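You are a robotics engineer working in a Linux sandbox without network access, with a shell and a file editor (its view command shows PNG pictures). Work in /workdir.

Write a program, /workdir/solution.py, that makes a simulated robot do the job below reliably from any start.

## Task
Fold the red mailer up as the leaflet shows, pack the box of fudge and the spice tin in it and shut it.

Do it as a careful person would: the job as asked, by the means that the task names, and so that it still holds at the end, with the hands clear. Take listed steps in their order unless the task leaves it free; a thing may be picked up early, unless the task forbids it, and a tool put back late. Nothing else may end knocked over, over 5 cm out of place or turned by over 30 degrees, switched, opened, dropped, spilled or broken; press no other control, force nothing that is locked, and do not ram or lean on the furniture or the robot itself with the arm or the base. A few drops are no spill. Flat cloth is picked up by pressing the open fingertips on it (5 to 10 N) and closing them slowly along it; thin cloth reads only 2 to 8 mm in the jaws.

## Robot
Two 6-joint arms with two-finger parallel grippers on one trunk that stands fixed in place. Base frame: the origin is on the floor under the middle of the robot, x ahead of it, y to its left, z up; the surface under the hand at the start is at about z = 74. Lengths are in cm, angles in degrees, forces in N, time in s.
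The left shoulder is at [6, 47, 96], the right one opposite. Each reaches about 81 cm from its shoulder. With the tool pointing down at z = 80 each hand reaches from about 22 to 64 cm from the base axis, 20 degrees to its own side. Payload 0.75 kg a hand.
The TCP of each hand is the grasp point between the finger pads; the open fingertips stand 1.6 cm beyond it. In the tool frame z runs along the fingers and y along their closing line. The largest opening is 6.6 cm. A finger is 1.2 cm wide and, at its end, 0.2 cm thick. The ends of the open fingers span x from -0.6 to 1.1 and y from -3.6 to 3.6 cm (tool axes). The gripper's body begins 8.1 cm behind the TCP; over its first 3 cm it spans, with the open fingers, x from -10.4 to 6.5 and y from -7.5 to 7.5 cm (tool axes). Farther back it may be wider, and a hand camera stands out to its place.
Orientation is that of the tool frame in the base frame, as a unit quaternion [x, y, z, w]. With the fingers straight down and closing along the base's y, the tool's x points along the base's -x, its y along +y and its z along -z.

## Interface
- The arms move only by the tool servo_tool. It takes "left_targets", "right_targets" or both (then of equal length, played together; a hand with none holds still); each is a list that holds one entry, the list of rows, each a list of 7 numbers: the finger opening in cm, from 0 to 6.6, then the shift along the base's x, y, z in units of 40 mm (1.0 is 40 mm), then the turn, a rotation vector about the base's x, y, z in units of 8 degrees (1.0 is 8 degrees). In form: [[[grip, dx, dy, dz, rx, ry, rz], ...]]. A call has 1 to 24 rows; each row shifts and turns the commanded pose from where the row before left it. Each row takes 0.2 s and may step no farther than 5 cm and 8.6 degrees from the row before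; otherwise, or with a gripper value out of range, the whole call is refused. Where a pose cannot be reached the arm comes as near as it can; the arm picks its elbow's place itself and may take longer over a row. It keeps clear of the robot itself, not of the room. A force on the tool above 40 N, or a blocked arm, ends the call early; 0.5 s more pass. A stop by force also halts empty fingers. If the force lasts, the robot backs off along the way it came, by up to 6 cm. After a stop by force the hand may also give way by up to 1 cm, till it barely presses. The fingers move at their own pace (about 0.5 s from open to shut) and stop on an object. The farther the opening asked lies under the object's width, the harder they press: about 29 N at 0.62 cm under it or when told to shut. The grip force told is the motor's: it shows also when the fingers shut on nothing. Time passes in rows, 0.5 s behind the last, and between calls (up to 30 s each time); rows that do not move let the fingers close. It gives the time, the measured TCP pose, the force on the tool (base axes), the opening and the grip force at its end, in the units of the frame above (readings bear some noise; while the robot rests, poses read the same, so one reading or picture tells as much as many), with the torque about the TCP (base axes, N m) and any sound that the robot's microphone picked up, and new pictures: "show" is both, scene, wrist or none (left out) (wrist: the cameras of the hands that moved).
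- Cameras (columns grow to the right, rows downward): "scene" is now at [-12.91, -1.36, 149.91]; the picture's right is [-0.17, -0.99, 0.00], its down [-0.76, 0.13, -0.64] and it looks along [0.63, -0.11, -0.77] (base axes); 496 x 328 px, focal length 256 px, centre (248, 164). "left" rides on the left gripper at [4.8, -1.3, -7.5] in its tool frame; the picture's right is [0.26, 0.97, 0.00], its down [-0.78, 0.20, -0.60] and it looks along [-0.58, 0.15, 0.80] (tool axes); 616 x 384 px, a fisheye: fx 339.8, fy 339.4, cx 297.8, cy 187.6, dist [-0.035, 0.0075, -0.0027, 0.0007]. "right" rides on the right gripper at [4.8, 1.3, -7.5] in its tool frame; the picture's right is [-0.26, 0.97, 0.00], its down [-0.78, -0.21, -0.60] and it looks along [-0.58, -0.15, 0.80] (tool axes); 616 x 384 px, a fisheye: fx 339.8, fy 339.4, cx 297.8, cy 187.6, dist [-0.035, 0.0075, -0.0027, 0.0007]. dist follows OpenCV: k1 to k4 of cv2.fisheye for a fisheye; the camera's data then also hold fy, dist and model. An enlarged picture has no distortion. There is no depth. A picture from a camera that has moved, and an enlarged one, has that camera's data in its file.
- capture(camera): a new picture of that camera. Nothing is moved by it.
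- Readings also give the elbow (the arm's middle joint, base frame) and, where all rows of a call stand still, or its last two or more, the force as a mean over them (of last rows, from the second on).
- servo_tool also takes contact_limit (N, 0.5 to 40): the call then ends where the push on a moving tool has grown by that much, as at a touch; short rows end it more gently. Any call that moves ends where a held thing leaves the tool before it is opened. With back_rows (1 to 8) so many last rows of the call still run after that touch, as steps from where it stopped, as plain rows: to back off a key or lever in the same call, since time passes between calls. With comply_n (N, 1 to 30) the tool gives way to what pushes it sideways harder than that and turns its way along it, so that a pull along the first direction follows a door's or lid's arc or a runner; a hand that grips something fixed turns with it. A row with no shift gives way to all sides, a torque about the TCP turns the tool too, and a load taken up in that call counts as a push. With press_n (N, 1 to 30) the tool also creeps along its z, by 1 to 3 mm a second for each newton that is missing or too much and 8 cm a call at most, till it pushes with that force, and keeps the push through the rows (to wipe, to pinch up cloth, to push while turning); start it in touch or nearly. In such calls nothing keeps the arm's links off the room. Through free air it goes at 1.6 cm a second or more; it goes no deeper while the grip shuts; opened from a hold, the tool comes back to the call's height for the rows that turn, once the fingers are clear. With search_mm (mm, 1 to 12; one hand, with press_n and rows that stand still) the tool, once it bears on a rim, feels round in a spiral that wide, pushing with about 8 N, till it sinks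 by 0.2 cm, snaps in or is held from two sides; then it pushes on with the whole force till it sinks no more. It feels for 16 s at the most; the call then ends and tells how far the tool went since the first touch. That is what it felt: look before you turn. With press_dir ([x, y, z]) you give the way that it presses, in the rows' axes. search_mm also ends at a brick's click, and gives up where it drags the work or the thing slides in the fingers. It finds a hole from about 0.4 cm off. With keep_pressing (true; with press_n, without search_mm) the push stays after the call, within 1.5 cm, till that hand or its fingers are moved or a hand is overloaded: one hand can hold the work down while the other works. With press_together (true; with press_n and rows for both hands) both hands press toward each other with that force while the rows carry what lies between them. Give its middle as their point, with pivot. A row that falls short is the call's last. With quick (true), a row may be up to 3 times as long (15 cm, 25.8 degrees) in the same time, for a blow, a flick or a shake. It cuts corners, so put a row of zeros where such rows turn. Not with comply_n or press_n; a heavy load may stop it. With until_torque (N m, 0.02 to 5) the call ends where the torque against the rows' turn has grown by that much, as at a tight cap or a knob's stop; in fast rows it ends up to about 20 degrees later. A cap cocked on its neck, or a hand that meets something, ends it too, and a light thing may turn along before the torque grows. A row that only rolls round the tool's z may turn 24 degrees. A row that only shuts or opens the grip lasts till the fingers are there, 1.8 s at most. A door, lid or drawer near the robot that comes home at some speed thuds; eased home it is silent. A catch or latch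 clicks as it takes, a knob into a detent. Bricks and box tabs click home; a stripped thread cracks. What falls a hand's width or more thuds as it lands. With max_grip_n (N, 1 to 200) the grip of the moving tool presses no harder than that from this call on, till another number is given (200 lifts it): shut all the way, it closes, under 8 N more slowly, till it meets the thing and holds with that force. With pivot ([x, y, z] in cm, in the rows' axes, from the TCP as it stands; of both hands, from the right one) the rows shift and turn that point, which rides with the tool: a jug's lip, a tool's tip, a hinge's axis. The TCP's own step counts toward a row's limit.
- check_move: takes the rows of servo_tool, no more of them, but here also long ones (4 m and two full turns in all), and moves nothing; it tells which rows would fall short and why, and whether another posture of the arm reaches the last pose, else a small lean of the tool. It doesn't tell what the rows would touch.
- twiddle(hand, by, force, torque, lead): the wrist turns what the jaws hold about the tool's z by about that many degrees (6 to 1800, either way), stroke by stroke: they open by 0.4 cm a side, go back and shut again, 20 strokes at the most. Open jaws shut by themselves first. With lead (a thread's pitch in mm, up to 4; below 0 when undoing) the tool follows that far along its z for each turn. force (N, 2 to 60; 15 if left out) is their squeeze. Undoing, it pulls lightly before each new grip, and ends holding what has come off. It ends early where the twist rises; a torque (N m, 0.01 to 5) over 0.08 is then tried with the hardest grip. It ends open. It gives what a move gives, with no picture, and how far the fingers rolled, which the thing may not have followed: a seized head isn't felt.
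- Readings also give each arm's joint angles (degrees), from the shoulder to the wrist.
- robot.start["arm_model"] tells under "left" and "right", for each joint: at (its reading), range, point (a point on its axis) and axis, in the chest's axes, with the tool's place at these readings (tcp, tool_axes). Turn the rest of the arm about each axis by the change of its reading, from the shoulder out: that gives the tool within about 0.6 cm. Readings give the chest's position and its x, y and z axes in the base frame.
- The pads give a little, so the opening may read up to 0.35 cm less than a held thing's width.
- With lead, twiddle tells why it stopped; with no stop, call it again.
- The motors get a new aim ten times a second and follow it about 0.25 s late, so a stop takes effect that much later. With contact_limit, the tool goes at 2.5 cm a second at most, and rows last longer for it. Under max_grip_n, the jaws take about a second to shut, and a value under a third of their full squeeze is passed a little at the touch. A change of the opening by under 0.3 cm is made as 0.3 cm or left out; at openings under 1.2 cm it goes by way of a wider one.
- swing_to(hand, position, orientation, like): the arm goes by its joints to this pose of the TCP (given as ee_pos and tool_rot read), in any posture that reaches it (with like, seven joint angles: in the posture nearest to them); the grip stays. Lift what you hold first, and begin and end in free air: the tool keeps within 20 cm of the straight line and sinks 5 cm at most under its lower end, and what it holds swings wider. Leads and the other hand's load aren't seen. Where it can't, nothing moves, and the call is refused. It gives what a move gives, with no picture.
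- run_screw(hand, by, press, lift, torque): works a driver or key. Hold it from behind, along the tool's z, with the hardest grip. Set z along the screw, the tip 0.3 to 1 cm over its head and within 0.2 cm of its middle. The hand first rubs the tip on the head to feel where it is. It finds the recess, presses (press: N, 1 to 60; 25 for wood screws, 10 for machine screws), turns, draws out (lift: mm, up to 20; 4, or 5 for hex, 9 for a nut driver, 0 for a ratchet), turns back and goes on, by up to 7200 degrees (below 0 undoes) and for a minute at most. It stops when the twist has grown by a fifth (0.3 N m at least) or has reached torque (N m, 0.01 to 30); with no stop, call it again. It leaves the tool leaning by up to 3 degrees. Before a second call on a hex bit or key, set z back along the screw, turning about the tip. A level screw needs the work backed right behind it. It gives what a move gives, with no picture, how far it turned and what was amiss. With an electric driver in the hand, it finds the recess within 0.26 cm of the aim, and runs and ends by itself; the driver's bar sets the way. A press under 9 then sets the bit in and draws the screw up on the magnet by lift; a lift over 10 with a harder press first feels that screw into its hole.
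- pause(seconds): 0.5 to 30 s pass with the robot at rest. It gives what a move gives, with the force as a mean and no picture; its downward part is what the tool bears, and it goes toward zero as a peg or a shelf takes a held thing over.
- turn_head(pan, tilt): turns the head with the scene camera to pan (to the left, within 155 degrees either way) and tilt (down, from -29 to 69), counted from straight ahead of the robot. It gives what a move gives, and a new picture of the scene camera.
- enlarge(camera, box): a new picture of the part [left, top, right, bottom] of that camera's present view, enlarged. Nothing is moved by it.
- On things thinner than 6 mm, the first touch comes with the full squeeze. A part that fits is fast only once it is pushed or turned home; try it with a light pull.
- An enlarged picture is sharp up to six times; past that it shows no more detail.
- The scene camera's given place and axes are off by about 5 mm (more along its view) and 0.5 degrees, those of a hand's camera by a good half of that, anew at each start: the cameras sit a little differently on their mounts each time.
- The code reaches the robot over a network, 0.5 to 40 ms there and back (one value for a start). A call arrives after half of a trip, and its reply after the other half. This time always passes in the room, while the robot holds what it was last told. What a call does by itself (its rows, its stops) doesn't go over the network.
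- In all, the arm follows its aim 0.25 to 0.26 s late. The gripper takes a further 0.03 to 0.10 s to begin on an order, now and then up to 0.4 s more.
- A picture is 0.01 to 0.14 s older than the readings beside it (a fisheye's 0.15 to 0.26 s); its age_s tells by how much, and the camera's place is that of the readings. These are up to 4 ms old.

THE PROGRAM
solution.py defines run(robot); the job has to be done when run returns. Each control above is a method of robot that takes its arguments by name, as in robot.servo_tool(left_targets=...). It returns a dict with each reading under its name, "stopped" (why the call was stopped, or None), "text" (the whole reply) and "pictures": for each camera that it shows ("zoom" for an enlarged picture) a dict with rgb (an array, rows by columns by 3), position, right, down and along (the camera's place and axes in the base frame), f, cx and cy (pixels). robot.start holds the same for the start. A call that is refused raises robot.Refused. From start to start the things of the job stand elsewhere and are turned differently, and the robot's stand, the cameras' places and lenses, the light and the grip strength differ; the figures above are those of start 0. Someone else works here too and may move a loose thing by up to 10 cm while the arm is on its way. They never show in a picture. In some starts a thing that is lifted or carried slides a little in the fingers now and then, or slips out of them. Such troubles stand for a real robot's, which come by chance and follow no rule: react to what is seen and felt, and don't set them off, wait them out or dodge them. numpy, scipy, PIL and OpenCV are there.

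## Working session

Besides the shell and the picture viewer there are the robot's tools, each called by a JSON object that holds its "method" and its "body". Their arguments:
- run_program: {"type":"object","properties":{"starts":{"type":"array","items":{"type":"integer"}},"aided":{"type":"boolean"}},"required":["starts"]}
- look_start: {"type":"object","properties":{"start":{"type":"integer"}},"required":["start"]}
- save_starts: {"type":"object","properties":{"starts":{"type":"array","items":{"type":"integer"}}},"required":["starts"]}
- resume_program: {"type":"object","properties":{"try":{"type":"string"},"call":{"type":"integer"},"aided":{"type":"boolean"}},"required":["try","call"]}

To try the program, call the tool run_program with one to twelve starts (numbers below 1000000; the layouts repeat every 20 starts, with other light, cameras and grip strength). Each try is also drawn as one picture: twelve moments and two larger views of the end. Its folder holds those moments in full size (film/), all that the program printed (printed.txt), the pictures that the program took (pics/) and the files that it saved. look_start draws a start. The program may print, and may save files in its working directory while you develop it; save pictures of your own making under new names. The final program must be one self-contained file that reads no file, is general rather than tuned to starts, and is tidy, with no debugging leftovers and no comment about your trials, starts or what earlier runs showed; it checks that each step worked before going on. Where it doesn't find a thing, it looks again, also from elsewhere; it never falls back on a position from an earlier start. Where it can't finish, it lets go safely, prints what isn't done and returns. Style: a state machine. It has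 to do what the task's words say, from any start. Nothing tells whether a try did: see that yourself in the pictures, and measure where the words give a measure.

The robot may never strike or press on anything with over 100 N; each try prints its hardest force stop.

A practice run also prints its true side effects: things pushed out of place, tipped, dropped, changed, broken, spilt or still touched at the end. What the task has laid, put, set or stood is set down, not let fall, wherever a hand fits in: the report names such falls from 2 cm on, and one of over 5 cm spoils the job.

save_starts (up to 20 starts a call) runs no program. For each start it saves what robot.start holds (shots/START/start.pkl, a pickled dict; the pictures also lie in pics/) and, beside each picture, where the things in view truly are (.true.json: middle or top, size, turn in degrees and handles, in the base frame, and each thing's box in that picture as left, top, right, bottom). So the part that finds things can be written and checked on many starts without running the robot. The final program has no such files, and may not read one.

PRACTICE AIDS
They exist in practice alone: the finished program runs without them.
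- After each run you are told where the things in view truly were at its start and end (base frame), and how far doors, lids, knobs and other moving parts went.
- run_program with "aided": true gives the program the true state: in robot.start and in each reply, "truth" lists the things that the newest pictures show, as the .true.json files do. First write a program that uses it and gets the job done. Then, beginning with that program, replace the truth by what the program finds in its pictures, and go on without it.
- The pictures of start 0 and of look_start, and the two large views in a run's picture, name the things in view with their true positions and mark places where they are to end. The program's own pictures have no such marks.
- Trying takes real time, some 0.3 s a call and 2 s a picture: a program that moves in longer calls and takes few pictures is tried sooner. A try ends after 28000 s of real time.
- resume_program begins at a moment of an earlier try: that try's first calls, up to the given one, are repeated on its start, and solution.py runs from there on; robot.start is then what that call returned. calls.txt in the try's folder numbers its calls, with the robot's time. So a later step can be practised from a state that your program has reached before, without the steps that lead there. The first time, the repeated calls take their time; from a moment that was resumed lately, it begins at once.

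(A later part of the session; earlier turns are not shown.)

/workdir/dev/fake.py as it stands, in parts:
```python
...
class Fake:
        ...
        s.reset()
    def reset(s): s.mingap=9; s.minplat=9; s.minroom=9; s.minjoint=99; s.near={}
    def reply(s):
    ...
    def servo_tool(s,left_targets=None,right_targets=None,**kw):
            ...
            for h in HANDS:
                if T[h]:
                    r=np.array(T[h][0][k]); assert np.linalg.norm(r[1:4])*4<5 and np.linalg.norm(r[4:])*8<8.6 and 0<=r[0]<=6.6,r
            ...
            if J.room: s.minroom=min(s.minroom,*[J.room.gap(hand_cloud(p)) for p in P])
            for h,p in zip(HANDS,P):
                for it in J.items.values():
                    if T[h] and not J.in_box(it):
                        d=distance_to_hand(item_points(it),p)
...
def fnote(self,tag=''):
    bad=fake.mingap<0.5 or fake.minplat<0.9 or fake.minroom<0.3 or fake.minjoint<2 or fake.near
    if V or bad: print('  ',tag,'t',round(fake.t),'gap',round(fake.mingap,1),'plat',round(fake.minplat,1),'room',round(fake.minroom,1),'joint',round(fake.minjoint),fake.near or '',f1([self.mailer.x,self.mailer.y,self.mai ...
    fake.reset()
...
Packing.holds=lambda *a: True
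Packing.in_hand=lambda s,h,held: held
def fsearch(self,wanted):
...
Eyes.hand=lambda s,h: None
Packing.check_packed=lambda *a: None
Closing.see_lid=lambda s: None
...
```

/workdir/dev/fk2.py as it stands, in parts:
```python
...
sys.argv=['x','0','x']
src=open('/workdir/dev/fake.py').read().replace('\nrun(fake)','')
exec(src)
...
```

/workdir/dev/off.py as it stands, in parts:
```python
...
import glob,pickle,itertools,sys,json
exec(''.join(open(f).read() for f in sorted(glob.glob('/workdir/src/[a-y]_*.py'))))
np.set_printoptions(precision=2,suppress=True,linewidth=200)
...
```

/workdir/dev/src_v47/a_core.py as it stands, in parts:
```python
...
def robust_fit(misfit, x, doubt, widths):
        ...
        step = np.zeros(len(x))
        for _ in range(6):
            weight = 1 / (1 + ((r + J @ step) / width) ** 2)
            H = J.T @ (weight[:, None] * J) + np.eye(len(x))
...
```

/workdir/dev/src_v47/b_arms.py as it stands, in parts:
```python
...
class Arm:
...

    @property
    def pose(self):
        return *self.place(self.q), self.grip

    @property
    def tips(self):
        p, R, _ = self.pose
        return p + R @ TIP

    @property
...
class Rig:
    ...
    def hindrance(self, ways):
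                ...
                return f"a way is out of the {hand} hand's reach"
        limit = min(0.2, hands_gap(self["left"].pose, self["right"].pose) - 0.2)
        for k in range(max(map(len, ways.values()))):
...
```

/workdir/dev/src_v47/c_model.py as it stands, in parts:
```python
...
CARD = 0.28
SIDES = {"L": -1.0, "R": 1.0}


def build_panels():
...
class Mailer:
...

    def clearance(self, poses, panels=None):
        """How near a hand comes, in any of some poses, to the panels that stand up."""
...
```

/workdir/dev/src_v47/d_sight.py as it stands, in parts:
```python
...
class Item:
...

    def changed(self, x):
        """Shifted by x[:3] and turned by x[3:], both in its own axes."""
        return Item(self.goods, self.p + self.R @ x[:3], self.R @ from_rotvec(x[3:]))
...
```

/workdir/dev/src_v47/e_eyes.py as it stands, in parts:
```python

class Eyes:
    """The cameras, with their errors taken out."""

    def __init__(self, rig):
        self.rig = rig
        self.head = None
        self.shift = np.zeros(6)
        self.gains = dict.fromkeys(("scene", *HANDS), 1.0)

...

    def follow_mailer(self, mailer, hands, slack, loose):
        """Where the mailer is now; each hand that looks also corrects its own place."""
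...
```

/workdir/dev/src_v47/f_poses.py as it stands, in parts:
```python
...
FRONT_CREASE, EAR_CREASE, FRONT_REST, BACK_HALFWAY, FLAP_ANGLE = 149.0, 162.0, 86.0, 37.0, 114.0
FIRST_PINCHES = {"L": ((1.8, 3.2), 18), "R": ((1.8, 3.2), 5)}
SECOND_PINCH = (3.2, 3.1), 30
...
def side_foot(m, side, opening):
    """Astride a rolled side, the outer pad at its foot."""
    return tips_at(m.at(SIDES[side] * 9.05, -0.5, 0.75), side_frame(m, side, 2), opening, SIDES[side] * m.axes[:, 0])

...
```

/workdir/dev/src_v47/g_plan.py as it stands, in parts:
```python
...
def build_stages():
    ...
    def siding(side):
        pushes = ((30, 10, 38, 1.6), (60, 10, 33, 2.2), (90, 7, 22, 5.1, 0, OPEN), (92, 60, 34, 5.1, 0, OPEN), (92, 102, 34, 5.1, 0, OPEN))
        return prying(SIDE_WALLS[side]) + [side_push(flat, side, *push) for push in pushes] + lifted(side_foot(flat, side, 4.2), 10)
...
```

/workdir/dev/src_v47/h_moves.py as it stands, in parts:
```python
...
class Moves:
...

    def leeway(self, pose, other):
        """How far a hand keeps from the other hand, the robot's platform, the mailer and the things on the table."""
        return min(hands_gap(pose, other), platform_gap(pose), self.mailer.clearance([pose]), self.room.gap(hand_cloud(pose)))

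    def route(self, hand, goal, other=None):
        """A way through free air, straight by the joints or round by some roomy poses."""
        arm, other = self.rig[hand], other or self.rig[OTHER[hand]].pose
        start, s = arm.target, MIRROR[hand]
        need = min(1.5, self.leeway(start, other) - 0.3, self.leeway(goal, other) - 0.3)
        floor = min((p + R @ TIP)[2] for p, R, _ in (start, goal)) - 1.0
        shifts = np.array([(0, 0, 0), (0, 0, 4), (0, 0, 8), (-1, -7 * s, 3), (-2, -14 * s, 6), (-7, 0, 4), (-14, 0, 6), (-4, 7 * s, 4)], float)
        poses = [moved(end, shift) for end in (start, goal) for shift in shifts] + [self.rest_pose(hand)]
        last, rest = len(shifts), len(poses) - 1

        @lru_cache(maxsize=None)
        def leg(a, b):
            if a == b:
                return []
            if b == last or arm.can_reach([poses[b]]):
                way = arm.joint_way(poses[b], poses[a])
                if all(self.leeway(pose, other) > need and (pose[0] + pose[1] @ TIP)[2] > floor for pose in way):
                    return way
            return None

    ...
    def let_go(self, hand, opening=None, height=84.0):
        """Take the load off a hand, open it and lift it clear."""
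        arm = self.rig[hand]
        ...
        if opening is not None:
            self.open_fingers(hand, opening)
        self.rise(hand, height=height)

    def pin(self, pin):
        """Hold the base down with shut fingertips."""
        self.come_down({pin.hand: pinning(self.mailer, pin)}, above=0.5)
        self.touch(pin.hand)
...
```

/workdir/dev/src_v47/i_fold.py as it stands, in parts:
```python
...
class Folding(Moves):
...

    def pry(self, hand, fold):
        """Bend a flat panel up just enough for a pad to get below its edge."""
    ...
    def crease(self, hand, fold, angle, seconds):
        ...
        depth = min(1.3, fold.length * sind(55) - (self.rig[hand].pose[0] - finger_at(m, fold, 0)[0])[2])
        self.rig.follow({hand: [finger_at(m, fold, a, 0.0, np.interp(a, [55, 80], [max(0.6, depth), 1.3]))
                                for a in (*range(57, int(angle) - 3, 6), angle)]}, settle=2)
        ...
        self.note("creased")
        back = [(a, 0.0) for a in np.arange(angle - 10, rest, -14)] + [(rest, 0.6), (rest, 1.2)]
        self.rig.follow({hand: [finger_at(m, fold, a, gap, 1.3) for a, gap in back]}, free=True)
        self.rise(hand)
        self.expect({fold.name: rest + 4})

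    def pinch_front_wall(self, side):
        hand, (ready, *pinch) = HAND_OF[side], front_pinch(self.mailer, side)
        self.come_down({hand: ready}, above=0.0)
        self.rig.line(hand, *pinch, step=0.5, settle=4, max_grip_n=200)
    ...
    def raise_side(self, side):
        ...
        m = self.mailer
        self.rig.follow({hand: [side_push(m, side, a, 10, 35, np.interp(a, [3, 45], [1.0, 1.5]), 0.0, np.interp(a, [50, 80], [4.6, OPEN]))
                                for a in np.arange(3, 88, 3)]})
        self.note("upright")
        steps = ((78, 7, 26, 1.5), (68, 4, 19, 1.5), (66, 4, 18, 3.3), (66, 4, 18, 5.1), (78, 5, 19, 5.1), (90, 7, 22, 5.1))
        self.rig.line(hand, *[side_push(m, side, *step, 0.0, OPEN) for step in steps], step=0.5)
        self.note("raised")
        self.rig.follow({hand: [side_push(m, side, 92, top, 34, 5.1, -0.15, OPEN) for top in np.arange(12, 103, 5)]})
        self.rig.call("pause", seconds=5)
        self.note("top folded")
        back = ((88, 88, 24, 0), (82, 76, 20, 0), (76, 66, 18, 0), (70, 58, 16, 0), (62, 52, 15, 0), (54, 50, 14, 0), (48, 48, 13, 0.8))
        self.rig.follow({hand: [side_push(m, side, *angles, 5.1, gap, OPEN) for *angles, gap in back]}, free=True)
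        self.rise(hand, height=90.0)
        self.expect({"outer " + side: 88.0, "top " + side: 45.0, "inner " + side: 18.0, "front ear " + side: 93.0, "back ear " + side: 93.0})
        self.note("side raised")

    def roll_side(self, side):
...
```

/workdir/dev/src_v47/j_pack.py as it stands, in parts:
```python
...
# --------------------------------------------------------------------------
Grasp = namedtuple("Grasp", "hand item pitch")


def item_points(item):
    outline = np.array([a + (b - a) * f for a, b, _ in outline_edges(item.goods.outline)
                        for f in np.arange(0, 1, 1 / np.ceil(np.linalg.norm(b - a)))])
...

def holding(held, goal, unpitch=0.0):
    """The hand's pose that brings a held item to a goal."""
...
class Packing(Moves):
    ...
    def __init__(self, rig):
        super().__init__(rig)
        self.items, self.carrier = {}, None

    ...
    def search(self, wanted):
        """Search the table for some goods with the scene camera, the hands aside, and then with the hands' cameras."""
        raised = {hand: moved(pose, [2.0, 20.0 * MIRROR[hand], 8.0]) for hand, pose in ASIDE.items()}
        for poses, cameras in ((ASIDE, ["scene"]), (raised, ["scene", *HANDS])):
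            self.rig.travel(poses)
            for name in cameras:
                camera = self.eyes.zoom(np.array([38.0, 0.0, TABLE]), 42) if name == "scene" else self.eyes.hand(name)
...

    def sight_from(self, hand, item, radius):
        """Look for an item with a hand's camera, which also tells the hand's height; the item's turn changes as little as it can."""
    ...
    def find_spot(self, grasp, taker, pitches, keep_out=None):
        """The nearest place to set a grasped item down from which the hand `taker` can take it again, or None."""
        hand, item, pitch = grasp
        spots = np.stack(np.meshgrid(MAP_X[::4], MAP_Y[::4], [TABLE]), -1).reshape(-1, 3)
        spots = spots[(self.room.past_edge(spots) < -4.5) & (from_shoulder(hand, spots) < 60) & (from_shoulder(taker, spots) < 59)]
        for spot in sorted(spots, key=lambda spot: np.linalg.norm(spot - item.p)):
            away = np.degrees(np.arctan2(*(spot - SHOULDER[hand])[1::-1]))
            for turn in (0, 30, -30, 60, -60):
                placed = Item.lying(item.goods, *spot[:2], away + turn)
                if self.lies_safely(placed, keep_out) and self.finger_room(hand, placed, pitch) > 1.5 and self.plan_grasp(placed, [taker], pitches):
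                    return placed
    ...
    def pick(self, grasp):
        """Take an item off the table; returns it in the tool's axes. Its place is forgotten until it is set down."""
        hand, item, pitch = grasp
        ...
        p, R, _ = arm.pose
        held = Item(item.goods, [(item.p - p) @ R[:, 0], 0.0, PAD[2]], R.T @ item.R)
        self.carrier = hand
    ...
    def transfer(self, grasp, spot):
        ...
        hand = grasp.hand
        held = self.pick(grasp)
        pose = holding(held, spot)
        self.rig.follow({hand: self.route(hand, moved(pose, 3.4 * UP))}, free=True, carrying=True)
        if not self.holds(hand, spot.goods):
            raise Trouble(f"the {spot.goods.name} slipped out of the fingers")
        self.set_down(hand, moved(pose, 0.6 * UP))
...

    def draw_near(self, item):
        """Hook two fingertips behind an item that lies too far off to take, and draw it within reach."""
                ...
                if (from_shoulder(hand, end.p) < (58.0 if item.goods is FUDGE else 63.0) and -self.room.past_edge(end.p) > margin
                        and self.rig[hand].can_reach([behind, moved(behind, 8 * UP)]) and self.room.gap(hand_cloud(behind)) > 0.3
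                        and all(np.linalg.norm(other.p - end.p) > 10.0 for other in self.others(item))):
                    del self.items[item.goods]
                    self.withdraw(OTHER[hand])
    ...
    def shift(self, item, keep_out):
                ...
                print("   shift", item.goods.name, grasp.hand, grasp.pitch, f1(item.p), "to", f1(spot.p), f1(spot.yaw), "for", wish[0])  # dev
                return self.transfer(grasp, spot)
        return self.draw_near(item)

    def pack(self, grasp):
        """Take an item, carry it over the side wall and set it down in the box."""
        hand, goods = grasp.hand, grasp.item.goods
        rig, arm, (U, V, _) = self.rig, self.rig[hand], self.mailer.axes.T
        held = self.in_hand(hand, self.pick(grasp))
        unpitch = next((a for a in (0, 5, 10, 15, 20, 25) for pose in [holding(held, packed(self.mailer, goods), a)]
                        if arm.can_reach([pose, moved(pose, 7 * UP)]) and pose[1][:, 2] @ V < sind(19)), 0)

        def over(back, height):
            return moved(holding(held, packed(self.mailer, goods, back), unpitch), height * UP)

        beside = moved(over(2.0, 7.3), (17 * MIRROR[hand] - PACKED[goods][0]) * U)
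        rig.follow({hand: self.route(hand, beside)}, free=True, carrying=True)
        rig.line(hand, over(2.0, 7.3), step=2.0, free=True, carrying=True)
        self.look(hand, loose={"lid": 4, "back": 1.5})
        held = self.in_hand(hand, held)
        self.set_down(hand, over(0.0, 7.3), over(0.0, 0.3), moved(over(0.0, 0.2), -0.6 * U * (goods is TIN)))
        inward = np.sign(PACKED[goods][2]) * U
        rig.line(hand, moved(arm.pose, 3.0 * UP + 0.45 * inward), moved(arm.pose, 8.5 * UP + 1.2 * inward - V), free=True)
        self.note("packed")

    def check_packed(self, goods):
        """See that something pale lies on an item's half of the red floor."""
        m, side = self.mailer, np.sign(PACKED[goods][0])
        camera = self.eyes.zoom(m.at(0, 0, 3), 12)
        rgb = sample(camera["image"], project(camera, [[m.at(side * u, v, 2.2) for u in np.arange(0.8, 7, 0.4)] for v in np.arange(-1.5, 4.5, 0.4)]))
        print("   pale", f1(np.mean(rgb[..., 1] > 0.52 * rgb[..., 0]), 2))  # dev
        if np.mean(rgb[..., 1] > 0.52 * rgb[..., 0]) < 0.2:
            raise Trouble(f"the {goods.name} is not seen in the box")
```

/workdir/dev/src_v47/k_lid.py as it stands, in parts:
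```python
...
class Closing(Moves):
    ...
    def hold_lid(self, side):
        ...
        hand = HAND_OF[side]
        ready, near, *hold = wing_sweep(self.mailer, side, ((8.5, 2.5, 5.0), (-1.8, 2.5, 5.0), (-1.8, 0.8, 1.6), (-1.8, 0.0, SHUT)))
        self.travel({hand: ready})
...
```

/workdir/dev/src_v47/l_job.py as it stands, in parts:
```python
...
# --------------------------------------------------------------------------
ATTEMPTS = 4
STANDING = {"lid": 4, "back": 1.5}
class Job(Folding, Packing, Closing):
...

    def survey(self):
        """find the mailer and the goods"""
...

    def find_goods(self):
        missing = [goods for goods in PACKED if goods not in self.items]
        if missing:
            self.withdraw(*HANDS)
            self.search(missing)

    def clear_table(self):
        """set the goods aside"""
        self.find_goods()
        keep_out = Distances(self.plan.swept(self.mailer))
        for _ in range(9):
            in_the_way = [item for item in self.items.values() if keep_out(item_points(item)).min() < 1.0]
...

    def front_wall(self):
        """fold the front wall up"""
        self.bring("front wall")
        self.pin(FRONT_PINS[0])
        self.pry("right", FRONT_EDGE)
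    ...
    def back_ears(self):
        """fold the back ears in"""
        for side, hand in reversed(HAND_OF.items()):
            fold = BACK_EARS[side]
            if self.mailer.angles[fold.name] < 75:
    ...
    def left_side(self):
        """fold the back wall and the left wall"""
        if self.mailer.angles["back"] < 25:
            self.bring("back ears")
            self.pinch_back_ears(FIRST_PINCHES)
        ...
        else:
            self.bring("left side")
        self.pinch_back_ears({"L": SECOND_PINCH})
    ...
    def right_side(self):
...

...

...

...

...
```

```bash
cd /workdir; cat > /tmp/ed.py <<'E'
import sys
def sub(f,a,b,n=1):
    p='/workdir/src/'+f+'.py'; s=open(p).read()
    assert s.count(a)>=1 and (n is None or s.count(a)==n),(f,a[:70],s.count(a))
    open(p,'w').write(s.replace(a,b))
def between(f,a,b,new):
    p='/workdir/src/'+f+'.py'; s=open(p).read(); i=s.index(a); j=s.index(b,i) if b else len(s)
    open(p,'w').write(s[:i]+new+s[j:])
E
cp /tmp/ed.py dev/ed.py; cat > /tmp/p1.py <<'E'
exec(open('/workdir/dev/ed.py').read())
between('e_eyes','    def follow_mailer',None,'''    def fit_mailer(self, mailer, views, slack, loose):
        """Fit the mailer to a new enlarged picture and some hands' views; returns what `track` does, and the mismatch."""
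        cameras = [self.zoom(mailer.at(0, 5, 2), 20), *views]
        for name, doubt in loose.items():
            if doubt > 6:
                mailer = scan(mailer, cameras, name, 2.5 * doubt)
        doubts = [[0.03] * 6] + [[0.2] * 3 + [0.15] * 3] * len(views)
        mailer, shifts, counts = track(mailer, cameras, doubts, slack, {name: min(doubt, 6) for name, doubt in loose.items()})
        return Fit(mailer, shifts, counts, mismatch(mailer, cameras[0]))

    def follow_mailer(self, mailer, hands, slack, loose):
        """Where the mailer is now; each hand that looks also corrects its own place."""
        views = [self.hand(hand) for hand in hands]
        fit = self.fit_mailer(mailer, views, slack, loose)
        for turn in (42, 180):
            if fit.counts[0] < 95 or fit.mismatch > 0.12:
                print("   poor fit", fit.counts, f1(fit.mismatch, 2))  # dev
                found = find_mailer(self.scene(), mailer, turn)
                if found:
                    fit = max(fit, self.fit_mailer(found, views, 1.5, loose), key=lambda fit: fit.counts[0])
        self.last = fit[1:]  # dev
        if fit.counts[0] < 55:
            raise Trouble("lost sight of the mailer")
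        for hand, view, shift, count in zip(hands, views, fit.shifts[1:], fit.counts[1:]):
            arm = self.rig[hand]
            if count >= 25:
                arm.base = arm.base + shift[:3] + np.cross(np.radians(shift[3:]), arm.tips - view["position"])
        return fit.mailer
''')
sub('e_eyes','class Eyes:','Fit = namedtuple("Fit", "mailer shifts counts mismatch")\n\n\nclass Eyes:')
between('c_model','    def clearance',None,'''    def standing(self):
        """Points all over the panels that stand up."""
        return np.concatenate([PANEL_GRID[name] @ R.T + t for name, (R, t) in self.panel_poses().items() if R[2, 2] < 0.95] + [[FAR_AWAY]])

    def clearance(self, poses):
        """How near a hand comes, in any of some poses, to the panels that stand up."""
        points = self.standing()
        return min(distance_to_hand(points, pose) for pose in poses) - CARD / 2
''')
sub('c_model','SIDES = {"L": -1.0, "R": 1.0}\n','SIDES = {"L": -1.0, "R": 1.0}\nFAR_AWAY = np.array([999.0, 0.0, 0.0])\n')
# items
sub('d_sight','''    def changed(self, x):
        """Shifted by x[:3]''','''    @property
    def points(self):
        """Points along its upper and lower rim."""
        rim = np.array([a + (b - a) * f for a, b, _ in outline_edges(self.goods.outline)
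                        for f in np.arange(0, 1, 1 / np.ceil(np.linalg.norm(b - a)))])
        return self.p + np.concatenate([np.c_[rim, np.full(len(rim), z * self.goods.height)] for z in (-0.5, 0.5)]) @ self.R.T

    def changed(self, x):
        """Shifted by x[:3]''')
between('j_pack','def item_points','def holding','')
import re
p='/workdir/src/j_pack.py'; s=open(p).read(); s=re.sub(r'item_points\((\w+)\)',r'\1.points',s); open(p,'w').write(s)
sub('l_job','item_points(item)','item.points')
between('h_moves','    def leeway','        shifts = np.array','''    def leeway(self, pose, other):
        """How far a hand keeps from the other hand, the robot's platform, the mailer and the things on the table."""
        return min(hands_gap(pose, other), platform_gap(pose), self.mailer.clearance([pose]), self.room.gap(hand_cloud(pose)))

    def route(self, hand, goal, other=None, held=None):
        """A way through free air, straight by the joints or round by some roomy poses; held is a carried item in the tool's axes."""
        arm, other = self.rig[hand], other or self.rig[OTHER[hand]].pose
        start, s, load, card = arm.target, MIRROR[hand], held and held.points, self.mailer.standing()

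        def aloft(pose):
            return moved(pose, UP * max(0.0, TABLE + 2.3 - (pose[0] + load @ pose[1].T)[:, 2].min())) if held else pose

        def leeway(pose):
            if not held:
                return self.leeway(pose, other)
            points = pose[0] + load @ pose[1].T
            return min(self.leeway(moved(pose, 0, held.goods.width), other), cdist(points, card).min(), self.room.gap(points))

        need = min(1.8, leeway(start) - 0.3, leeway(goal) - 0.3)
        floor = min((p + R @ TIP)[2] for p, R, _ in (start, goal)) - 1.0
''')
sub('h_moves','''                way = arm.joint_way(poses[b], poses[a])
                if all(self.leeway(pose, other) > need and (pose[0] + pose[1] @ TIP)[2] > floor for pose in way):
                    return way
''','''                way = [aloft(pose) for pose in arm.joint_way(poses[b], poses[a])]
                if all(leeway(pose) > need and (pose[0] + pose[1] @ TIP)[2] > floor for pose in way):
                    return way + way[-1:] * (b != last)
''')
sub('h_moves','for _ in range(6):\n            if self.plan.suits','for _ in range(12):\n            if self.plan.suits')
sub('b_arms','limit = min(0.2, hands_gap(self["left"].pose, self["right"].pose) - 0.2)','limit = min(-0.2, hands_gap(self["left"].pose, self["right"].pose) - 0.2)')
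E
python3 /tmp/p1.py; sed -n 1,22p src/a_core.py; grep -n "clearance(" src/*.py dev/fake.py | cut -c1-170; grep -n item_points dev/*.py | cut -c1-80
```

```text
import re
from collections import namedtuple
from functools import lru_cache

import cv2
import numpy as np
from scipy.spatial.transform import Rotation

# --------------------------------------------------------------------------
# Geometry (cm and degrees throughout)
# --------------------------------------------------------------------------
TABLE = 74.0
UP = np.array([0.0, 0.0, 1.0])
HANDS = ("left", "right")


class Trouble(Exception):
    """A step did not go as planned."""


def unit(v):
    v = np.asarray(v, float)
src/c_model.py:137:    def clearance(self, poses):
src/h_moves.py:43:        return min(hands_gap(pose, other), platform_gap(pose), self.mailer.clearance([pose]), self.room.gap(hand_cloud(pose)))
src/h_moves.py:192:                    if count > 2 and m.clearance([poses[0], poses[0]]) > 1.0:
src/j_pack.py:68:        return min([self.mailer.clearance([pose, moved(pose, 5 * UP)]) - 1.0, self.room.gap(hand_cloud(pose)) - 0.5]
dev/fake.py:77:        for p in L['way']: print('     ',f1(p[0]),f1(p[1][:,0]),f1([hands_gap(p,L['other']),platform_gap(p),self.mailer.clearance([p]),self.room.gap(hand_c
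dev/fake.py:30:                        d=distance_to_hand(item_points(it),p)
```

```bash
cd /workdir; cat > /tmp/p2.py <<'E'
exec(open('/workdir/dev/ed.py').read())
sub('a_core','from functools import lru_cache','from contextlib import contextmanager\nfrom functools import lru_cache')
sub('a_core','from scipy.spatial.transform','from scipy.spatial.distance import cdist\nfrom scipy.spatial.transform')
sub('j_pack','Grasp = namedtuple("Grasp", "hand item pitch")\n','''Grasp = namedtuple("Grasp", "hand item pitch")
Load = namedtuple("Load", "hand held home")
RAISED = {hand: moved(pose, [2.0, 20.0 * MIRROR[hand], 8.0]) for hand, pose in ASIDE.items()}
LOOKING_IN = {hand: (np.array([47.0, -25.0 * s, 96.0]), hand_frame([0, 0, 0], [1, 0, 0], [0, -s, 0]), OPEN) for hand, s in MIRROR.items()}
''')
sub('j_pack','self.items, self.carrier = {}, None','self.items, self.packed, self.load = {}, set(), None')
sub('j_pack','''        raised = {hand: moved(pose, [2.0, 20.0 * MIRROR[hand], 8.0]) for hand, pose in ASIDE.items()}
        for poses, cameras in ((ASIDE, ["scene"]), (raised, ["scene", *HANDS])):
            self.rig.travel(poses)
''','''        for poses, cameras in ((ASIDE, ["scene"]), (RAISED, ["scene", *HANDS]), (LOOKING_IN, HANDS)):
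            self.travel(poses)
''')
sub('j_pack','    def sight_from(self','''    def find_goods(self):
        """Search for the goods whose place is unknown or is seen to be bare."""
        view = self.eyes.scene()
        self.items = {goods: item for goods, item in self.items.items()
                      if is_green(sample(view["image"], project(view, (item.points + item.p) / 2))).mean() < 0.6}
        missing = [goods for goods in PACKED if goods not in self.items and goods not in self.packed]
        if missing:
            self.withdraw(*HANDS)
            self.search(missing)

    def sight_from(self''')
sub('j_pack','all(np.linalg.norm(points[:, None] - other.points, axis=-1).min() > 3.5 for','all(cdist(points, other.points).min() > 3.5 for')
sub('j_pack','''            for turn in (0, 30, -30, 60, -60):
                placed = Item.lying(item.goods, *spot[:2], away + turn)
''','''            for turn in (side * 25, side * 45, side * 65, 0, -side * 30, -side * 60):
                placed = Item.lying(item.goods, *spot[:2], away + turn)
''')
sub('j_pack','''        hand, item, pitch = grasp
        spots = np.stack''','''        hand, item, pitch = grasp
        side = -MIRROR[hand] * np.sign(self.rig[hand].joints(*grasp_at(item, pitch)[:2])[5])
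        spots = np.stack''')
sub('j_pack','''        """Take an item off the table; returns it in the tool's axes. Its place is forgotten until it is set down."""''','''        """Take an item off the table; its place is forgotten until it is set down."""''')
between('j_pack','''        held = Item(item.goods, [(item.p - p)''','    def draw_near','''        self.load = Load(hand, Item(item.goods, [(item.p - p) @ R[:, 0], 0.0, PAD[2]], R.T @ item.R), item)
        rig.line(hand, moved(arm.target, 1.5 * UP), moved(arm.target, 3.2 * UP), free=True, carrying=True)

    def check_load(self):
        if not self.holds(self.load.hand, self.load.held.goods):
            raise Trouble(f"the {self.load.held.goods.name} slipped out of the fingers")

    def see_load(self):
        """Find how the carried item sits in the fingers, with the hand's camera."""
        hand, held, _ = self.load
        self.check_load()
        seen = fit_item(in_axes(self.eyes.hand(hand), *self.rig[hand].pose[:2]), held, [0.7, 0.1, 0.3, 1.0, 7.0, 1.5])
        print("   in hand", f1(held.p, 2), "->", seen and (f1(seen.p, 2), f1(to_rotvec(held.R.T @ seen.R))))  # dev
        self.load = self.load._replace(held=seen or held)

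    def bear(self, pose):
        """Carry the load to a pose of the hand."""
        hand, held, _ = self.load
        self.rig.follow({hand: self.route(hand, pose, held=held)}, free=True, carrying=True)
        self.check_load()

    def set_down(self, *way):
        """Lower the load along some poses and then till it rests, and let go."""
        hand = self.load.hand
        if way:
            self.rig.line(hand, *way, step=0.6, carrying=True)
        self.push_down(hand, 3, rows=6 if way else 24)
        self.note("set down")
        self.load = None
        self.open_fingers(hand, min(OPEN, self.rig[hand].width + 0.6))

    def lay_down(self, spot):
        """Carry the load low over the table and leave it at a spot."""
        hand, pose = self.load.hand, holding(self.load.held, spot)
        self.bear(moved(pose, 3.4 * UP))
        self.set_down(moved(pose, 0.6 * UP))
        self.items[spot.goods] = spot
        self.let_go(hand, OPEN)
        self.note("transferred")

    def put_back(self):
        """Leave what is still carried where it was taken from, or failing that right below the hand."""
        hand, held, home = self.load
        try:
            self.check_load()
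            if self.mailer.clearance([self.rig[hand].pose]) < 3.0:
                self.rise(hand, height=82.0, carrying=True)
            self.lay_down(home)
        except Trouble:
            if self.load and self.holds(hand, held.goods):
                self.set_down()
        self.load = None

''')
sub('j_pack','''                return self.transfer(grasp, spot)
        return self.draw_near(item)
''','''                self.pick(grasp)
                self.lay_down(spot)
                return
        self.draw_near(item)
''')
sub('j_pack','''and self.room.gap(hand_cloud(behind)) > 0.3
''','''and self.room.gap(hand_cloud(behind)) > 0.3
                        and self.mailer.clearance([moved(behind, f * length * way) for f in (0, 0.3, 0.6, 1.1)]) > 0.8
''')
between('j_pack','    def pack(self, grasp)',None,'''    def pack(self, grasp):
        """Take an item, lift it over the side wall and set it down in the box."""
        hand, goods = grasp.hand, grasp.item.goods
        rig, arm, (U, V, _) = self.rig, self.rig[hand], self.mailer.axes.T
        self.pick(grasp)
        self.see_load()
        unpitch = next((a for a in (0, 5, 10, 15, 20, 25) for pose in [holding(self.load.held, packed(self.mailer, goods), a)]
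                        if arm.can_reach([pose, moved(pose, 7 * UP)]) and pose[1][:, 2] @ V < sind(19)), 0)

        def over(back, height, u=PACKED[goods][0]):
            return moved(holding(self.load.held, packed(self.mailer, goods, back), unpitch), height * UP + (u - PACKED[goods][0]) * U)

        low, high = over(2.0, 3.0, 18 * MIRROR[hand]), over(2.0, 7.3, 16 * MIRROR[hand])
        self.bear(low if arm.can_reach([low]) else high)
        rig.line(hand, high, over(2.0, 7.3), step=2.0, free=True, carrying=True)
        self.look(hand, loose={"lid": 4, "back": 1.5})
        self.see_load()
        self.set_down(over(0.0, 7.3), over(0.0, 0.3), moved(over(0.0, 0.2), -0.45 * U * (goods is TIN)))
        inward = np.sign(PACKED[goods][2]) * U
        rig.line(hand, moved(arm.pose, 2.5 * UP), moved(arm.pose, 8.5 * UP + 1.0 * inward - V), free=True)
        self.note("packed")

    def seen_in_box(self, goods):
        """Whether something pale lies on an item's half of the red floor."""
        m, side = self.mailer, np.sign(PACKED[goods][0])
        camera = self.eyes.zoom(m.at(0, 0, 3), 12)
        rgb = sample(camera["image"], project(camera, [[m.at(side * u, v, 2.2) for u in np.arange(0.8, 7, 0.4)] for v in np.arange(-1.5, 4.5, 0.4)]))
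        print("   pale", f1(np.mean(rgb[..., 1] > 0.52 * rgb[..., 0]), 2))  # dev
        return np.mean(rgb[..., 1] > 0.52 * rgb[..., 0]) > 0.2
''')
# job
between('l_job','    def find_goods','    def front_wall','''    def make_room(self):
        """Set aside the goods that lie where the card or the fingers will pass."""
        for _ in range(9):
            self.find_goods()
            in_the_way = [item for item in self.items.values() if self.keep_out(item.points).min() < 1.0]
            if not in_the_way:
                self.withdraw(*HANDS)
                return
            self.shift(min(in_the_way, key=lambda item: from_shoulder("left", item.p)), self.keep_out)
        raise Trouble("could not make room for the mailer")

    def clear_table(self):
        """set the goods aside"""
        before, self.keep_out = self.mailer, Distances(self.plan.swept(self.mailer))
        self.make_room()
        self.look(slack=1.5)
        return self.front_wall if apart(before, self.mailer) < 2.0 else self.clear_table

''')
sub('l_job','''        self.bring("front wall")\n''','''        self.make_room()\n        self.bring("front wall")\n''')
sub('l_job','''        """fold the back ears in"""\n''','''        """fold the back ears in"""\n        self.make_room()\n''')
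sub('l_job','''        """fold the back wall and the left wall"""\n''','''        """fold the back wall and the left wall"""\n        self.make_room()\n''')
sub('l_job','''        self.bring("right side")\n''','''        self.make_room()\n        self.bring("right side")\n''')
between('l_job','    def in_box','    def shut_lid','''    def pack_goods(self):
        """pack the fudge and the tin"""
        for _ in range(14):
            self.packed |= {goods for goods in PACKED if goods not in {*self.items, *self.packed} and self.seen_in_box(goods)}
            if self.packed == set(PACKED):
                return self.shut_lid
            self.find_goods()
            item = next(self.items[goods] for goods in PACKED if goods in self.items)
            ready = [hand for hand in HANDS if self.plan.suits("pack " + hand, self.mailer)]
            grasp = self.plan_grasp(item, ready, (PITCH, 20.0)) or self.plan_grasp(item, HANDS, (PITCH, 20.0))
            if grasp is None:
                self.shift(item, Distances(grown(footprint(self.mailer.corners()), 6.0)))
            elif grasp.hand not in ready:
                self.bring("pack " + grasp.hand)
            else:
                self.pack(grasp)
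                self.withdraw(grasp.hand)
                self.look(slack=1.2, loose=STANDING)
        raise Trouble("could not pack the goods")

''')
between('l_job','    def let_everything_go','    def recover','''    def let_everything_go(self):
        """Put back what is carried, and take the hands away; one that holds the mailer goes last."""
        if self.load:
            self.put_back()
        for hand in sorted(HANDS, key=lambda hand: self.rig[hand].grip == SHUT):
            self.let_go(hand, min(OPEN, self.rig[hand].width + 1.6), 86.0)
        if self.room:
            self.withdraw(*HANDS)

''')
sub('l_job','ATTEMPTS = 4','ATTEMPTS = 6')
sub('l_job','''    def survey(self):''','''    def __init__(self, rig):
        super().__init__(rig)
        self.keep_out = None

    def survey(self):''')
sub('h_moves','''            self.open_fingers(hand, opening)
        self.rise(hand, height=height)
''','''            self.open_fingers(hand, opening)
        backward = -arm.pose[1][:, 2]
        if backward[2] < 0.6:
            self.rig.line(hand, moved(arm.pose, 9 * backward), free=True)
        self.rise(hand, height=height)
''')
sub('h_moves','"""Take the load off a hand, open it and lift it clear."""','"""Take the load off a hand, open it and lift it clear; one that points sideways first draws back."""')
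# folding
sub('i_fold','    def pry(self','''    @contextmanager
    def below(self, hand, fold):
        """After a trouble, a hand below a panel slides out sideways, so that it does not lift the mailer as it rises."""
        try:
            yield
        except Trouble:
            self.let_edge_go(hand, fold)
            raise

    def pry(self''')
between('i_fold','''        self.rig.follow({hand: [finger_at(m, fold, a, 0.0, np.interp''','''        self.rise(hand)
        self.expect({fold.name: rest''','''        back = [(a, 0.0) for a in np.arange(angle - 10, rest, -14)] + [(rest, 0.6), (rest, 1.2)]
        with self.below(hand, fold):
            self.rig.follow({hand: [finger_at(m, fold, a, 0.0, np.interp(a, [55, 80], [max(0.6, depth), 1.3]))
                                    for a in (*range(57, int(angle) - 3, 6), angle)]}, settle=2)
            self.rig.call("pause", seconds=seconds)
            self.note("creased")
            self.rig.follow({hand: [finger_at(m, fold, a, gap, 1.3) for a, gap in back]}, free=True)
''')
between('i_fold','''        self.rig.follow({hand: [side_push(m, side, a, 10, 35''','''        self.rise(hand, height=90.0)''','''        steps = ((78, 7, 26, 1.5), (68, 4, 19, 1.5), (66, 4, 18, 3.3), (66, 4, 18, 5.1), (78, 5, 19, 5.1), (90, 7, 22, 5.1))
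        back = ((88, 88, 24, 0), (82, 76, 20, 0), (76, 66, 18, 0), (70, 58, 16, 0), (62, 52, 15, 0), (54, 50, 14, 0), (48, 48, 13, 0.8))
        with self.below(hand, fold):
            self.rig.follow({hand: [side_push(m, side, a, 10, 35, np.interp(a, [3, 45], [1.0, 1.5])) for a in np.arange(3, 88, 3)]})
            self.note("upright")
            self.rig.line(hand, *[side_push(m, side, *step, 0.0, WIDE) for step in steps], step=0.5)
            self.note("raised")
            self.rig.follow({hand: [side_push(m, side, 92, top, 34, 5.1, -0.15, WIDE) for top in np.arange(12, 103, 5)]})
            self.rig.call("pause", seconds=5)
            self.note("top folded")
            self.rig.follow({hand: [side_push(m, side, *angles, 5.1, gap, WIDE) for *angles, gap in back]}, free=True)
''')
sub('f_poses','FIRST_PINCHES =','WIDE = 5.9\nFIRST_PINCHES =')
sub('g_plan',', 0, OPEN)',', 0, WIDE)',3)
sub('f_poses','side_frame(m, side, 2), opening, SIDES','side_frame(m, side, np.interp(opening, [1.8, 4.2], [2, 5])), opening, SIDES')
sub('k_lid','((8.5, 2.5, 5.0), (-1.8, 2.5, 5.0), (-1.8, 0.8, 1.6), (-1.8, 0.0, SHUT))','((8.5, 2.5, 5.0), (-2.8, 2.5, 5.0), (-2.8, 0.8, 1.6), (-2.8, 0.0, SHUT))')
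sub('l_job','(-1.8, 2.0, 4.0)','(-2.8, 2.0, 4.0)')
sub('l_job','''        else:
            self.bring("left side")
''','''        else:
            self.look(slack=1.2, loose={"back": 20})
            self.bring("left side")
''')
E
python3 /tmp/p2.py; python3 - <<'E'
p='/workdir/dev/fake.py'; s=open(p).read()
s=s.replace("if T[h] and not J.in_box(it):","if T[h]:").replace("item_points(it)","it.points").replace("Packing.in_hand=lambda s,h,held: held","Packing.see_load=lambda s: None\nPacking.find_goods=lambda s: s.search([g for g in PACKED if g not in s.items and g not in s.packed]) if any(g not in s.items and g not in s.packed for g in PACKED) else None")
s=s.replace("Packing.check_packed=lambda *a: None","Packing.seen_in_box=lambda *a: True")
s=s.replace("            for h,p in zip(HANDS,P):\n","            if J.load: s.hi.append((P[HANDS.index(J.load.hand)][0]+P[HANDS.index(J.load.hand)][1]@J.load.held.p)[2]-TABLE-0.95)\n            for h,p in zip(HANDS,P):\n")
s=s.replace("s.near={}","s.near={}; s.hi=[]")
s=s.replace("    if V or bad:","    if tag=='set down': print('   carry rows',len(fake.hi),'high',sum(h>4.9 for h in fake.hi),'max',round(max(fake.hi),1))\n    if V or bad:")
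open(p,'w').write(s)
E
python3 dev/fake.py "[7]" v | cut -c1-190
```

```text
== layout 7 (36.0 18.0 -80.0)
   shift spice tin right 13.0 (40.7 -13.2 75.0) to (52.0 -17.0 75.0) (8.1) for right
   on table t 17 gap 9 plat 9 room -0.5 joint 28  (36.0 18.0 -80.0)
   gripped t 21 gap 9 plat 9 room 9 joint 28  (36.0 18.0 -80.0)
   carry rows 60 high 0 max 3.5
   set down t 35 gap 9 plat 9 room 9 joint 20  (36.0 18.0 -80.0)
   transferred t 41 gap 9 plat 9 room 9 joint 19  (36.0 18.0 -80.0)
   drawn t 59 gap 9 plat 9 room 6.2 joint 0  (36.0 18.0 -80.0)
   drawn (60.3 -8.1 75.0) (45.5 -5.7 75.0)
   shift box of fudge right 13.0 (45.5 -5.7 75.0) to (40.0 -1.0 75.0) (8.5) for left
   on table t 81 gap 9 plat 9 room 9 joint 1  (36.0 18.0 -80.0)
   gripped t 85 gap 9 plat 9 room 9 joint 15  (36.0 18.0 -80.0)
   carry rows 60 high 0 max 4.2
   set down t 99 gap 9 plat 7.7 room 9 joint 14  (36.0 18.0 -80.0)
   transferred t 105 gap 9 plat 7.7 room 9 joint 14  (36.0 18.0 -80.0)
   shift box of fudge left 13.0 (40.0 -1.0 75.0) to (46.0 41.0 75.0) (21.5) for left
   on table t 130 gap 8.5 plat 7.6 room 9 joint 7  (36.0 18.0 -80.0)
   gripped t 133 gap 9 plat 7.6 room 9 joint 7  (36.0 18.0 -80.0)
   carry rows 31 high 0 max 3.7
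   set down t 142 gap 9 plat 7.6 room 9 joint 7  (36.0 18.0 -80.0)
   transferred t 147 gap 9 plat 9 room 9 joint 16  (36.0 18.0 -80.0)
   sliding t 176 gap 9 plat 9 room 6.8 joint 6  (36.0 18.0 -80.0)
   pinned t 191 gap 9 plat 9 room 9 joint 8  (32.5 6.0 -45.0)
   lifted t 198 gap 3.2 plat 3.2 room 9 joint 19  (32.5 6.0 -45.0)
   pinned t 209 gap 3.2 plat 3.5 room 9 joint 14  (32.5 6.0 -45.0)
   lifted t 213 gap 6.5 plat 3.5 room 9 joint 14  (32.5 6.0 -45.0)
   creased t 247 gap 1.9 plat 6.4 room 9 joint 11  (32.5 6.0 -45.0)
   wall pinched t 260 gap 1.9 plat 8.0 room 9 joint 11 {'r:front': -0.1, 'r:front ear R': 0.1} (32.5 6.0 -45.0)
   carried t 267 gap 9 plat 2.9 room 9 joint 10 {'r:front': -0.9, 'r:front ear R': 0.1} (34.5 6.0 -95.0)
   ear pinched t 276 gap 2.8 plat 2.8 room 9 joint 10 {'l:front ear L': -0.5, 'l:front': -0.4} (34.5 6.0 -95.0)
   ear left t 280 gap 2.8 plat 2.9 room 9 joint 10 {'l:front': -0.4, 'l:front ear L': 0.1} (34.5 6.0 -95.0)
   wall pinched t 285 gap 2.8 plat 2.9 room 9 joint 10 {'l:front ear L': -0.1, 'l:front': -0.1} (34.5 6.0 -95.0)
   carried t 289 gap 2.8 plat 2.9 room 9 joint 10 {'r:front': -0.1, 'r:front ear R': 0.1, 'l:front': -0.9, 'l:front ear L': 0.1} (34.5 6.0 -85.0)
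   ear pinched t 299 gap 2.8 plat 2.8 room 9 joint 10 {'r:front ear R': -0.5, 'r:front': -0.4} (34.5 6.0 -85.0)
   ear left t 302 gap 2.8 plat 2.9 room 9 joint 18 {'r:front': -0.4, 'r:front ear R': 0.1} (34.5 6.0 -85.0)
   carried t 304 gap 9 plat 2.9 room 9 joint 18 {'l:front': -0.9, 'l:front ear L': -0.7} (34.5 6.0 -95.0)
   pinned t 318 gap 8.1 plat 4.2 room 9 joint 20 {'l:front': -0.1, 'l:front ear L': -0.1} (34.5 6.0 -95.0)
   lifted t 326 gap 7.2 plat 9 room 9 joint 22  (34.5 6.0 -95.0)
   lifted t 330 gap 6.3 plat 9 room 9 joint 21  (34.5 6.0 -95.0)
   creased t 338 gap 1.9 plat 9 room 9 joint 9  (34.5 6.0 -95.0)
   pinned t 355 gap 1.9 plat 9 room 9 joint 9  (34.5 6.0 -95.0)
   lifted t 364 gap 7.2 plat 9 room 9 joint 18  (34.5 6.0 -95.0)
   lifted t 368 gap 6.3 plat 9 room 9 joint 18  (34.5 6.0 -95.0)
   creased t 376 gap 1.9 plat 9 room 9 joint 18  (34.5 6.0 -95.0)
   ears pinched t 401 gap 0.8 plat 9 room 9 joint 7 {'l:back ear L': -0.4, 'r:back ear R': -0.4} (34.5 6.0 -95.0)
   back wall t 404 gap 2.0 plat 6.5 room 9 joint 9 {'l:back ear L': -0.1, 'r:back ear R': -0.1} (34.5 6.0 -95.0)
   carried t 406 gap 2.0 plat 6.5 room 9 joint 21 {'l:back ear L': -0.6, 'r:back ear R': -0.7} (36.0 6.0 -85.0)
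   ears pinched t 417 gap 2.0 plat 6.5 room 9 joint 11 {'l:back ear L': -0.1} (36.0 6.0 -85.0)
   astride t 434 gap 2.4 plat 4.7 room 9 joint 12 {'r:back ear R': -0.1} (36.0 6.0 -85.0)
   back wall t 439 gap 1.6 plat 3.3 room 9 joint 12 {'l:back ear L': -0.1, 'l:front ear L': 0.2} (36.0 6.0 -85.0)
   clamped t 449 gap 1.6 plat 3.3 room 9 joint 18 {'r:front ear R': -0.5, 'r:back ear R': -0.1} (36.0 6.0 -85.0)
   lifted t 459 gap 2.0 plat 3.3 room 9 joint 14 {'l:back ear L': -0.1, 'l:front ear L': 0.2} (36.0 6.0 -85.0)
   lifted t 464 gap 9 plat 3.6 room 9 joint 14  (36.0 6.0 -85.0)
   upright t 471 gap 2.1 plat 3.9 room 9 joint 19  (36.0 6.0 -85.0)
   raised t 478 gap 2.1 plat 4.8 room 9 joint 19  (36.0 6.0 -85.0)
   top folded t 487 gap 1.3 plat 4.2 room 9 joint 19 {'l:front ear L': 0.4} (36.0 6.0 -85.0)
   side raised t 491 gap 1.6 plat 4.2 room 9 joint 19 {'l:front ear L': 0.4} (36.0 6.0 -85.0)
   down t 503 gap 1.3 plat 3.4 room 9 joint 12 {'l:inner L': -1.3, 'l:outer L': -0.0, 'l:top L': 0.3} (36.0 6.0 -85.0)
   rolled t 510 gap 1.3 plat 3.4 room 9 joint 19 {'l:outer L': 0.0, 'l:top L': 0.0, 'l:inner L': -1.3, 'l:back ear L': 0.1, 'l:front ear L': 0.1} (36.0 6.0 -85.0)
   squeezed t 514 gap 2.3 plat 3.4 room 9 joint 19 {'l:back ear L': -0.1, 'l:front ear L': -0.4, 'l:outer L': -0.6, 'l:top L': -0.6, 'l:inner L': -1.2} (36.0 6.0 -85.0)
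   dragged t 516 gap 2.3 plat 3.1 room 9 joint 19 {'l:back ear L': -0.3, 'l:front ear L': -0.8, 'l:outer L': -0.6, 'l:top L': -0.6, 'l:inner L': -1.3} (36.0 6.0 -85.0)
   clamped t 553 gap 2.6 plat 3.1 room 9 joint 19 {'r:back ear R': -0.1, 'r:front ear R': -0.1, 'l:back ear L': -0.2, 'l:front ear L': -0.6, 'l:outer L': -0.5, 'l:top L': -1.0, 'l:inner L': 
   lifted t 567 gap 9 plat 3.4 room 9 joint 20  (36.0 6.0 -85.0)
   lifted t 572 gap 9 plat 3.4 room 9 joint 20  (36.0 6.0 -85.0)
   upright t 579 gap 2.1 plat 3.4 room 9 joint 24  (36.0 6.0 -85.0)
   raised t 586 gap 2.1 plat 3.4 room 9 joint 29  (36.0 6.0 -85.0)
   top folded t 595 gap 1.3 plat 3.4 room 9 joint 26 {'r:front ear R': 0.4} (36.0 6.0 -85.0)
   side raised t 599 gap 1.6 plat 3.4 room 9 joint 26 {'r:front ear R': 0.4} (36.0 6.0 -85.0)
   down t 611 gap 1.3 plat 3.4 room 9 joint 17 {'r:inner R': -1.3, 'r:outer R': -0.0, 'r:top R': 0.3} (36.0 6.0 -85.0)
   rolled t 618 gap 1.3 plat 3.4 room 9 joint 19 {'r:outer R': 0.0, 'r:top R': 0.0, 'r:inner R': -1.3, 'r:back ear R': 0.1, 'r:front ear R': 0.1} (36.0 6.0 -85.0)
   squeezed t 626 gap 2.3 plat 3.4 room 9 joint 20 {'l:back ear L': -0.1, 'l:front ear L': -0.1, 'l:outer L': -0.5, 'l:top L': -0.5, 'l:inner L': -0.5, 'r:back ear R': -0.1, 'r:front ear R':
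   dragged t 628 gap 5.2 plat 4.4 room 9 joint 20 {'r:back ear R': -0.3, 'r:front ear R': -0.8, 'r:outer R': -0.6, 'r:top R': -0.6, 'r:inner R': -1.3} (36.0 6.0 -85.0)
   on table t 651 gap 2.6 plat 4.4 room 4.1 joint 20 {'r:back ear R': -0.2, 'r:front ear R': -0.6, 'r:outer R': -0.3, 'r:top R': -1.0, 'r:inner R': -1.0} (36.0 6.0 -85.0)
   gripped t 654 gap 9 plat 9 room 4.1 joint 28  (36.0 6.0 -85.0)
   carry rows 77 high 55 max 8.0
   set down t 673 gap 9 plat 1.9 room 4.1 joint 23  (36.0 6.0 -85.0)
   packed t 678 gap 9 plat 4.1 room 9 joint 23  (36.0 6.0 -85.0)
   carried t 705 gap 9 plat 3.9 room 9 joint 31 {'l:back ear L': 0.1, 'l:front ear L': -0.3, 'l:outer L': -0.5, 'l:top L': -0.5, 'l:inner L': -0.5} (36.0 0.0 -85.0)
   on table t 734 gap 9 plat 3.9 room 9 joint 18 {'l:back ear L': 0.1, 'l:front ear L': -0.1, 'l:outer L': -0.5, 'l:top L': -0.5, 'l:inner L': -0.5} (36.0 0.0 -85.0)
   gripped t 738 gap 9 plat 9 room 9 joint 20  (36.0 0.0 -85.0)
   carry rows 52 high 30 max 8.0
   set down t 751 gap 9 plat 4.2 room 9 joint 13  (36.0 0.0 -85.0)
   packed t 756 gap 9 plat 4.2 room 9 joint 15  (36.0 0.0 -85.0)
   carried t 782 gap 9 plat 3.9 room 9 joint 22 {'l:back ear L': -0.2, 'l:front ear L': -0.2, 'l:outer L': -0.5, 'l:top L': -0.5, 'l:inner L': -0.6, 'l:wing L': 0.3} (36.0 0.0 -90.0)
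   lid held t 807 gap 9 plat 4.5 room 9 joint 23 {'l:back ear L': 0.1, 'l:front ear L': -0.1, 'l:outer L': -0.5, 'l:top L': -0.5, 'l:inner L': -0.5, 'l:lid': -0.1, 'l:wing L': -0.1} (36.0 0.
   wing pinched t 823 gap 9 plat 8.5 room 9 joint 25 {'r:wing R': -0.4, 'r:lid': -0.4} (36.0 0.0 -90.0)
   lid left t 826 gap 9 plat 9 room 9 joint 24 {'l:lid': -0.1, 'l:wing L': -0.1} (36.0 0.0 -90.0)
   wing pinched t 834 gap 9 plat 9 room 9 joint 24 {'l:wing L': -0.4, 'l:lid': -0.4} (36.0 0.0 -90.0)
   lid left t 838 gap 9 plat 9 room 9 joint 23 {'l:lid': -0.4, 'l:wing L': -0.4} (36.0 0.0 -90.0)
   flap t 855 gap 4.1 plat 9 room 9 joint 13 {'l:flap': -0.3, 'l:lid': 0.0} (36.0 0.0 -90.0)
   lid left t 859 gap 4.1 plat 9 room 9 joint 23 {'r:lid': -0.4, 'r:wing R': -0.4, 'r:flap': 0.2} (36.0 0.0 -90.0)
   wall top held t 868 gap 2.5 plat 6.2 room 9 joint 10 {'r:wing R': 0.4, 'r:outer R': 0.4, 'r:top R': 0.4} (36.0 0.0 -90.0)
   lowering t 873 gap 2.6 plat 6.2 room 9 joint 10 {'l:lid': -0.7, 'l:flap': -0.8} (36.0 0.0 -90.0)
   lowering t 874 gap 2.0 plat 6.2 room 9 joint 10 {'l:flap': -0.9} (36.0 0.0 -90.0)
   lowering t 876 gap 2.0 plat 6.2 room 9 joint 10 {'l:flap': -1.1} (36.0 0.0 -90.0)
   shutting t 878 gap 2.0 plat 6.2 room 9 joint 10 {'l:flap': -1.0} (36.0 0.0 -90.0)
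   shutting t 879 gap 2.0 plat 6.2 room 9 joint 10 {'l:flap': -1.1} (36.0 0.0 -90.0)
   pressed t 915 gap 2.0 plat 6.2 room 9 joint 10 {'l:flap': -1.2, 'r:lid': 0.3, 'r:outer R': 0.4, 'r:top R': 0.4, 'r:wing R': 0.3, 'l:lid': -0.2} (36.0 0.0 -90.0)
The mailer is folded, packed and shut.
   t 919 calls 400 pics 50 slides 1 cpu 19
```

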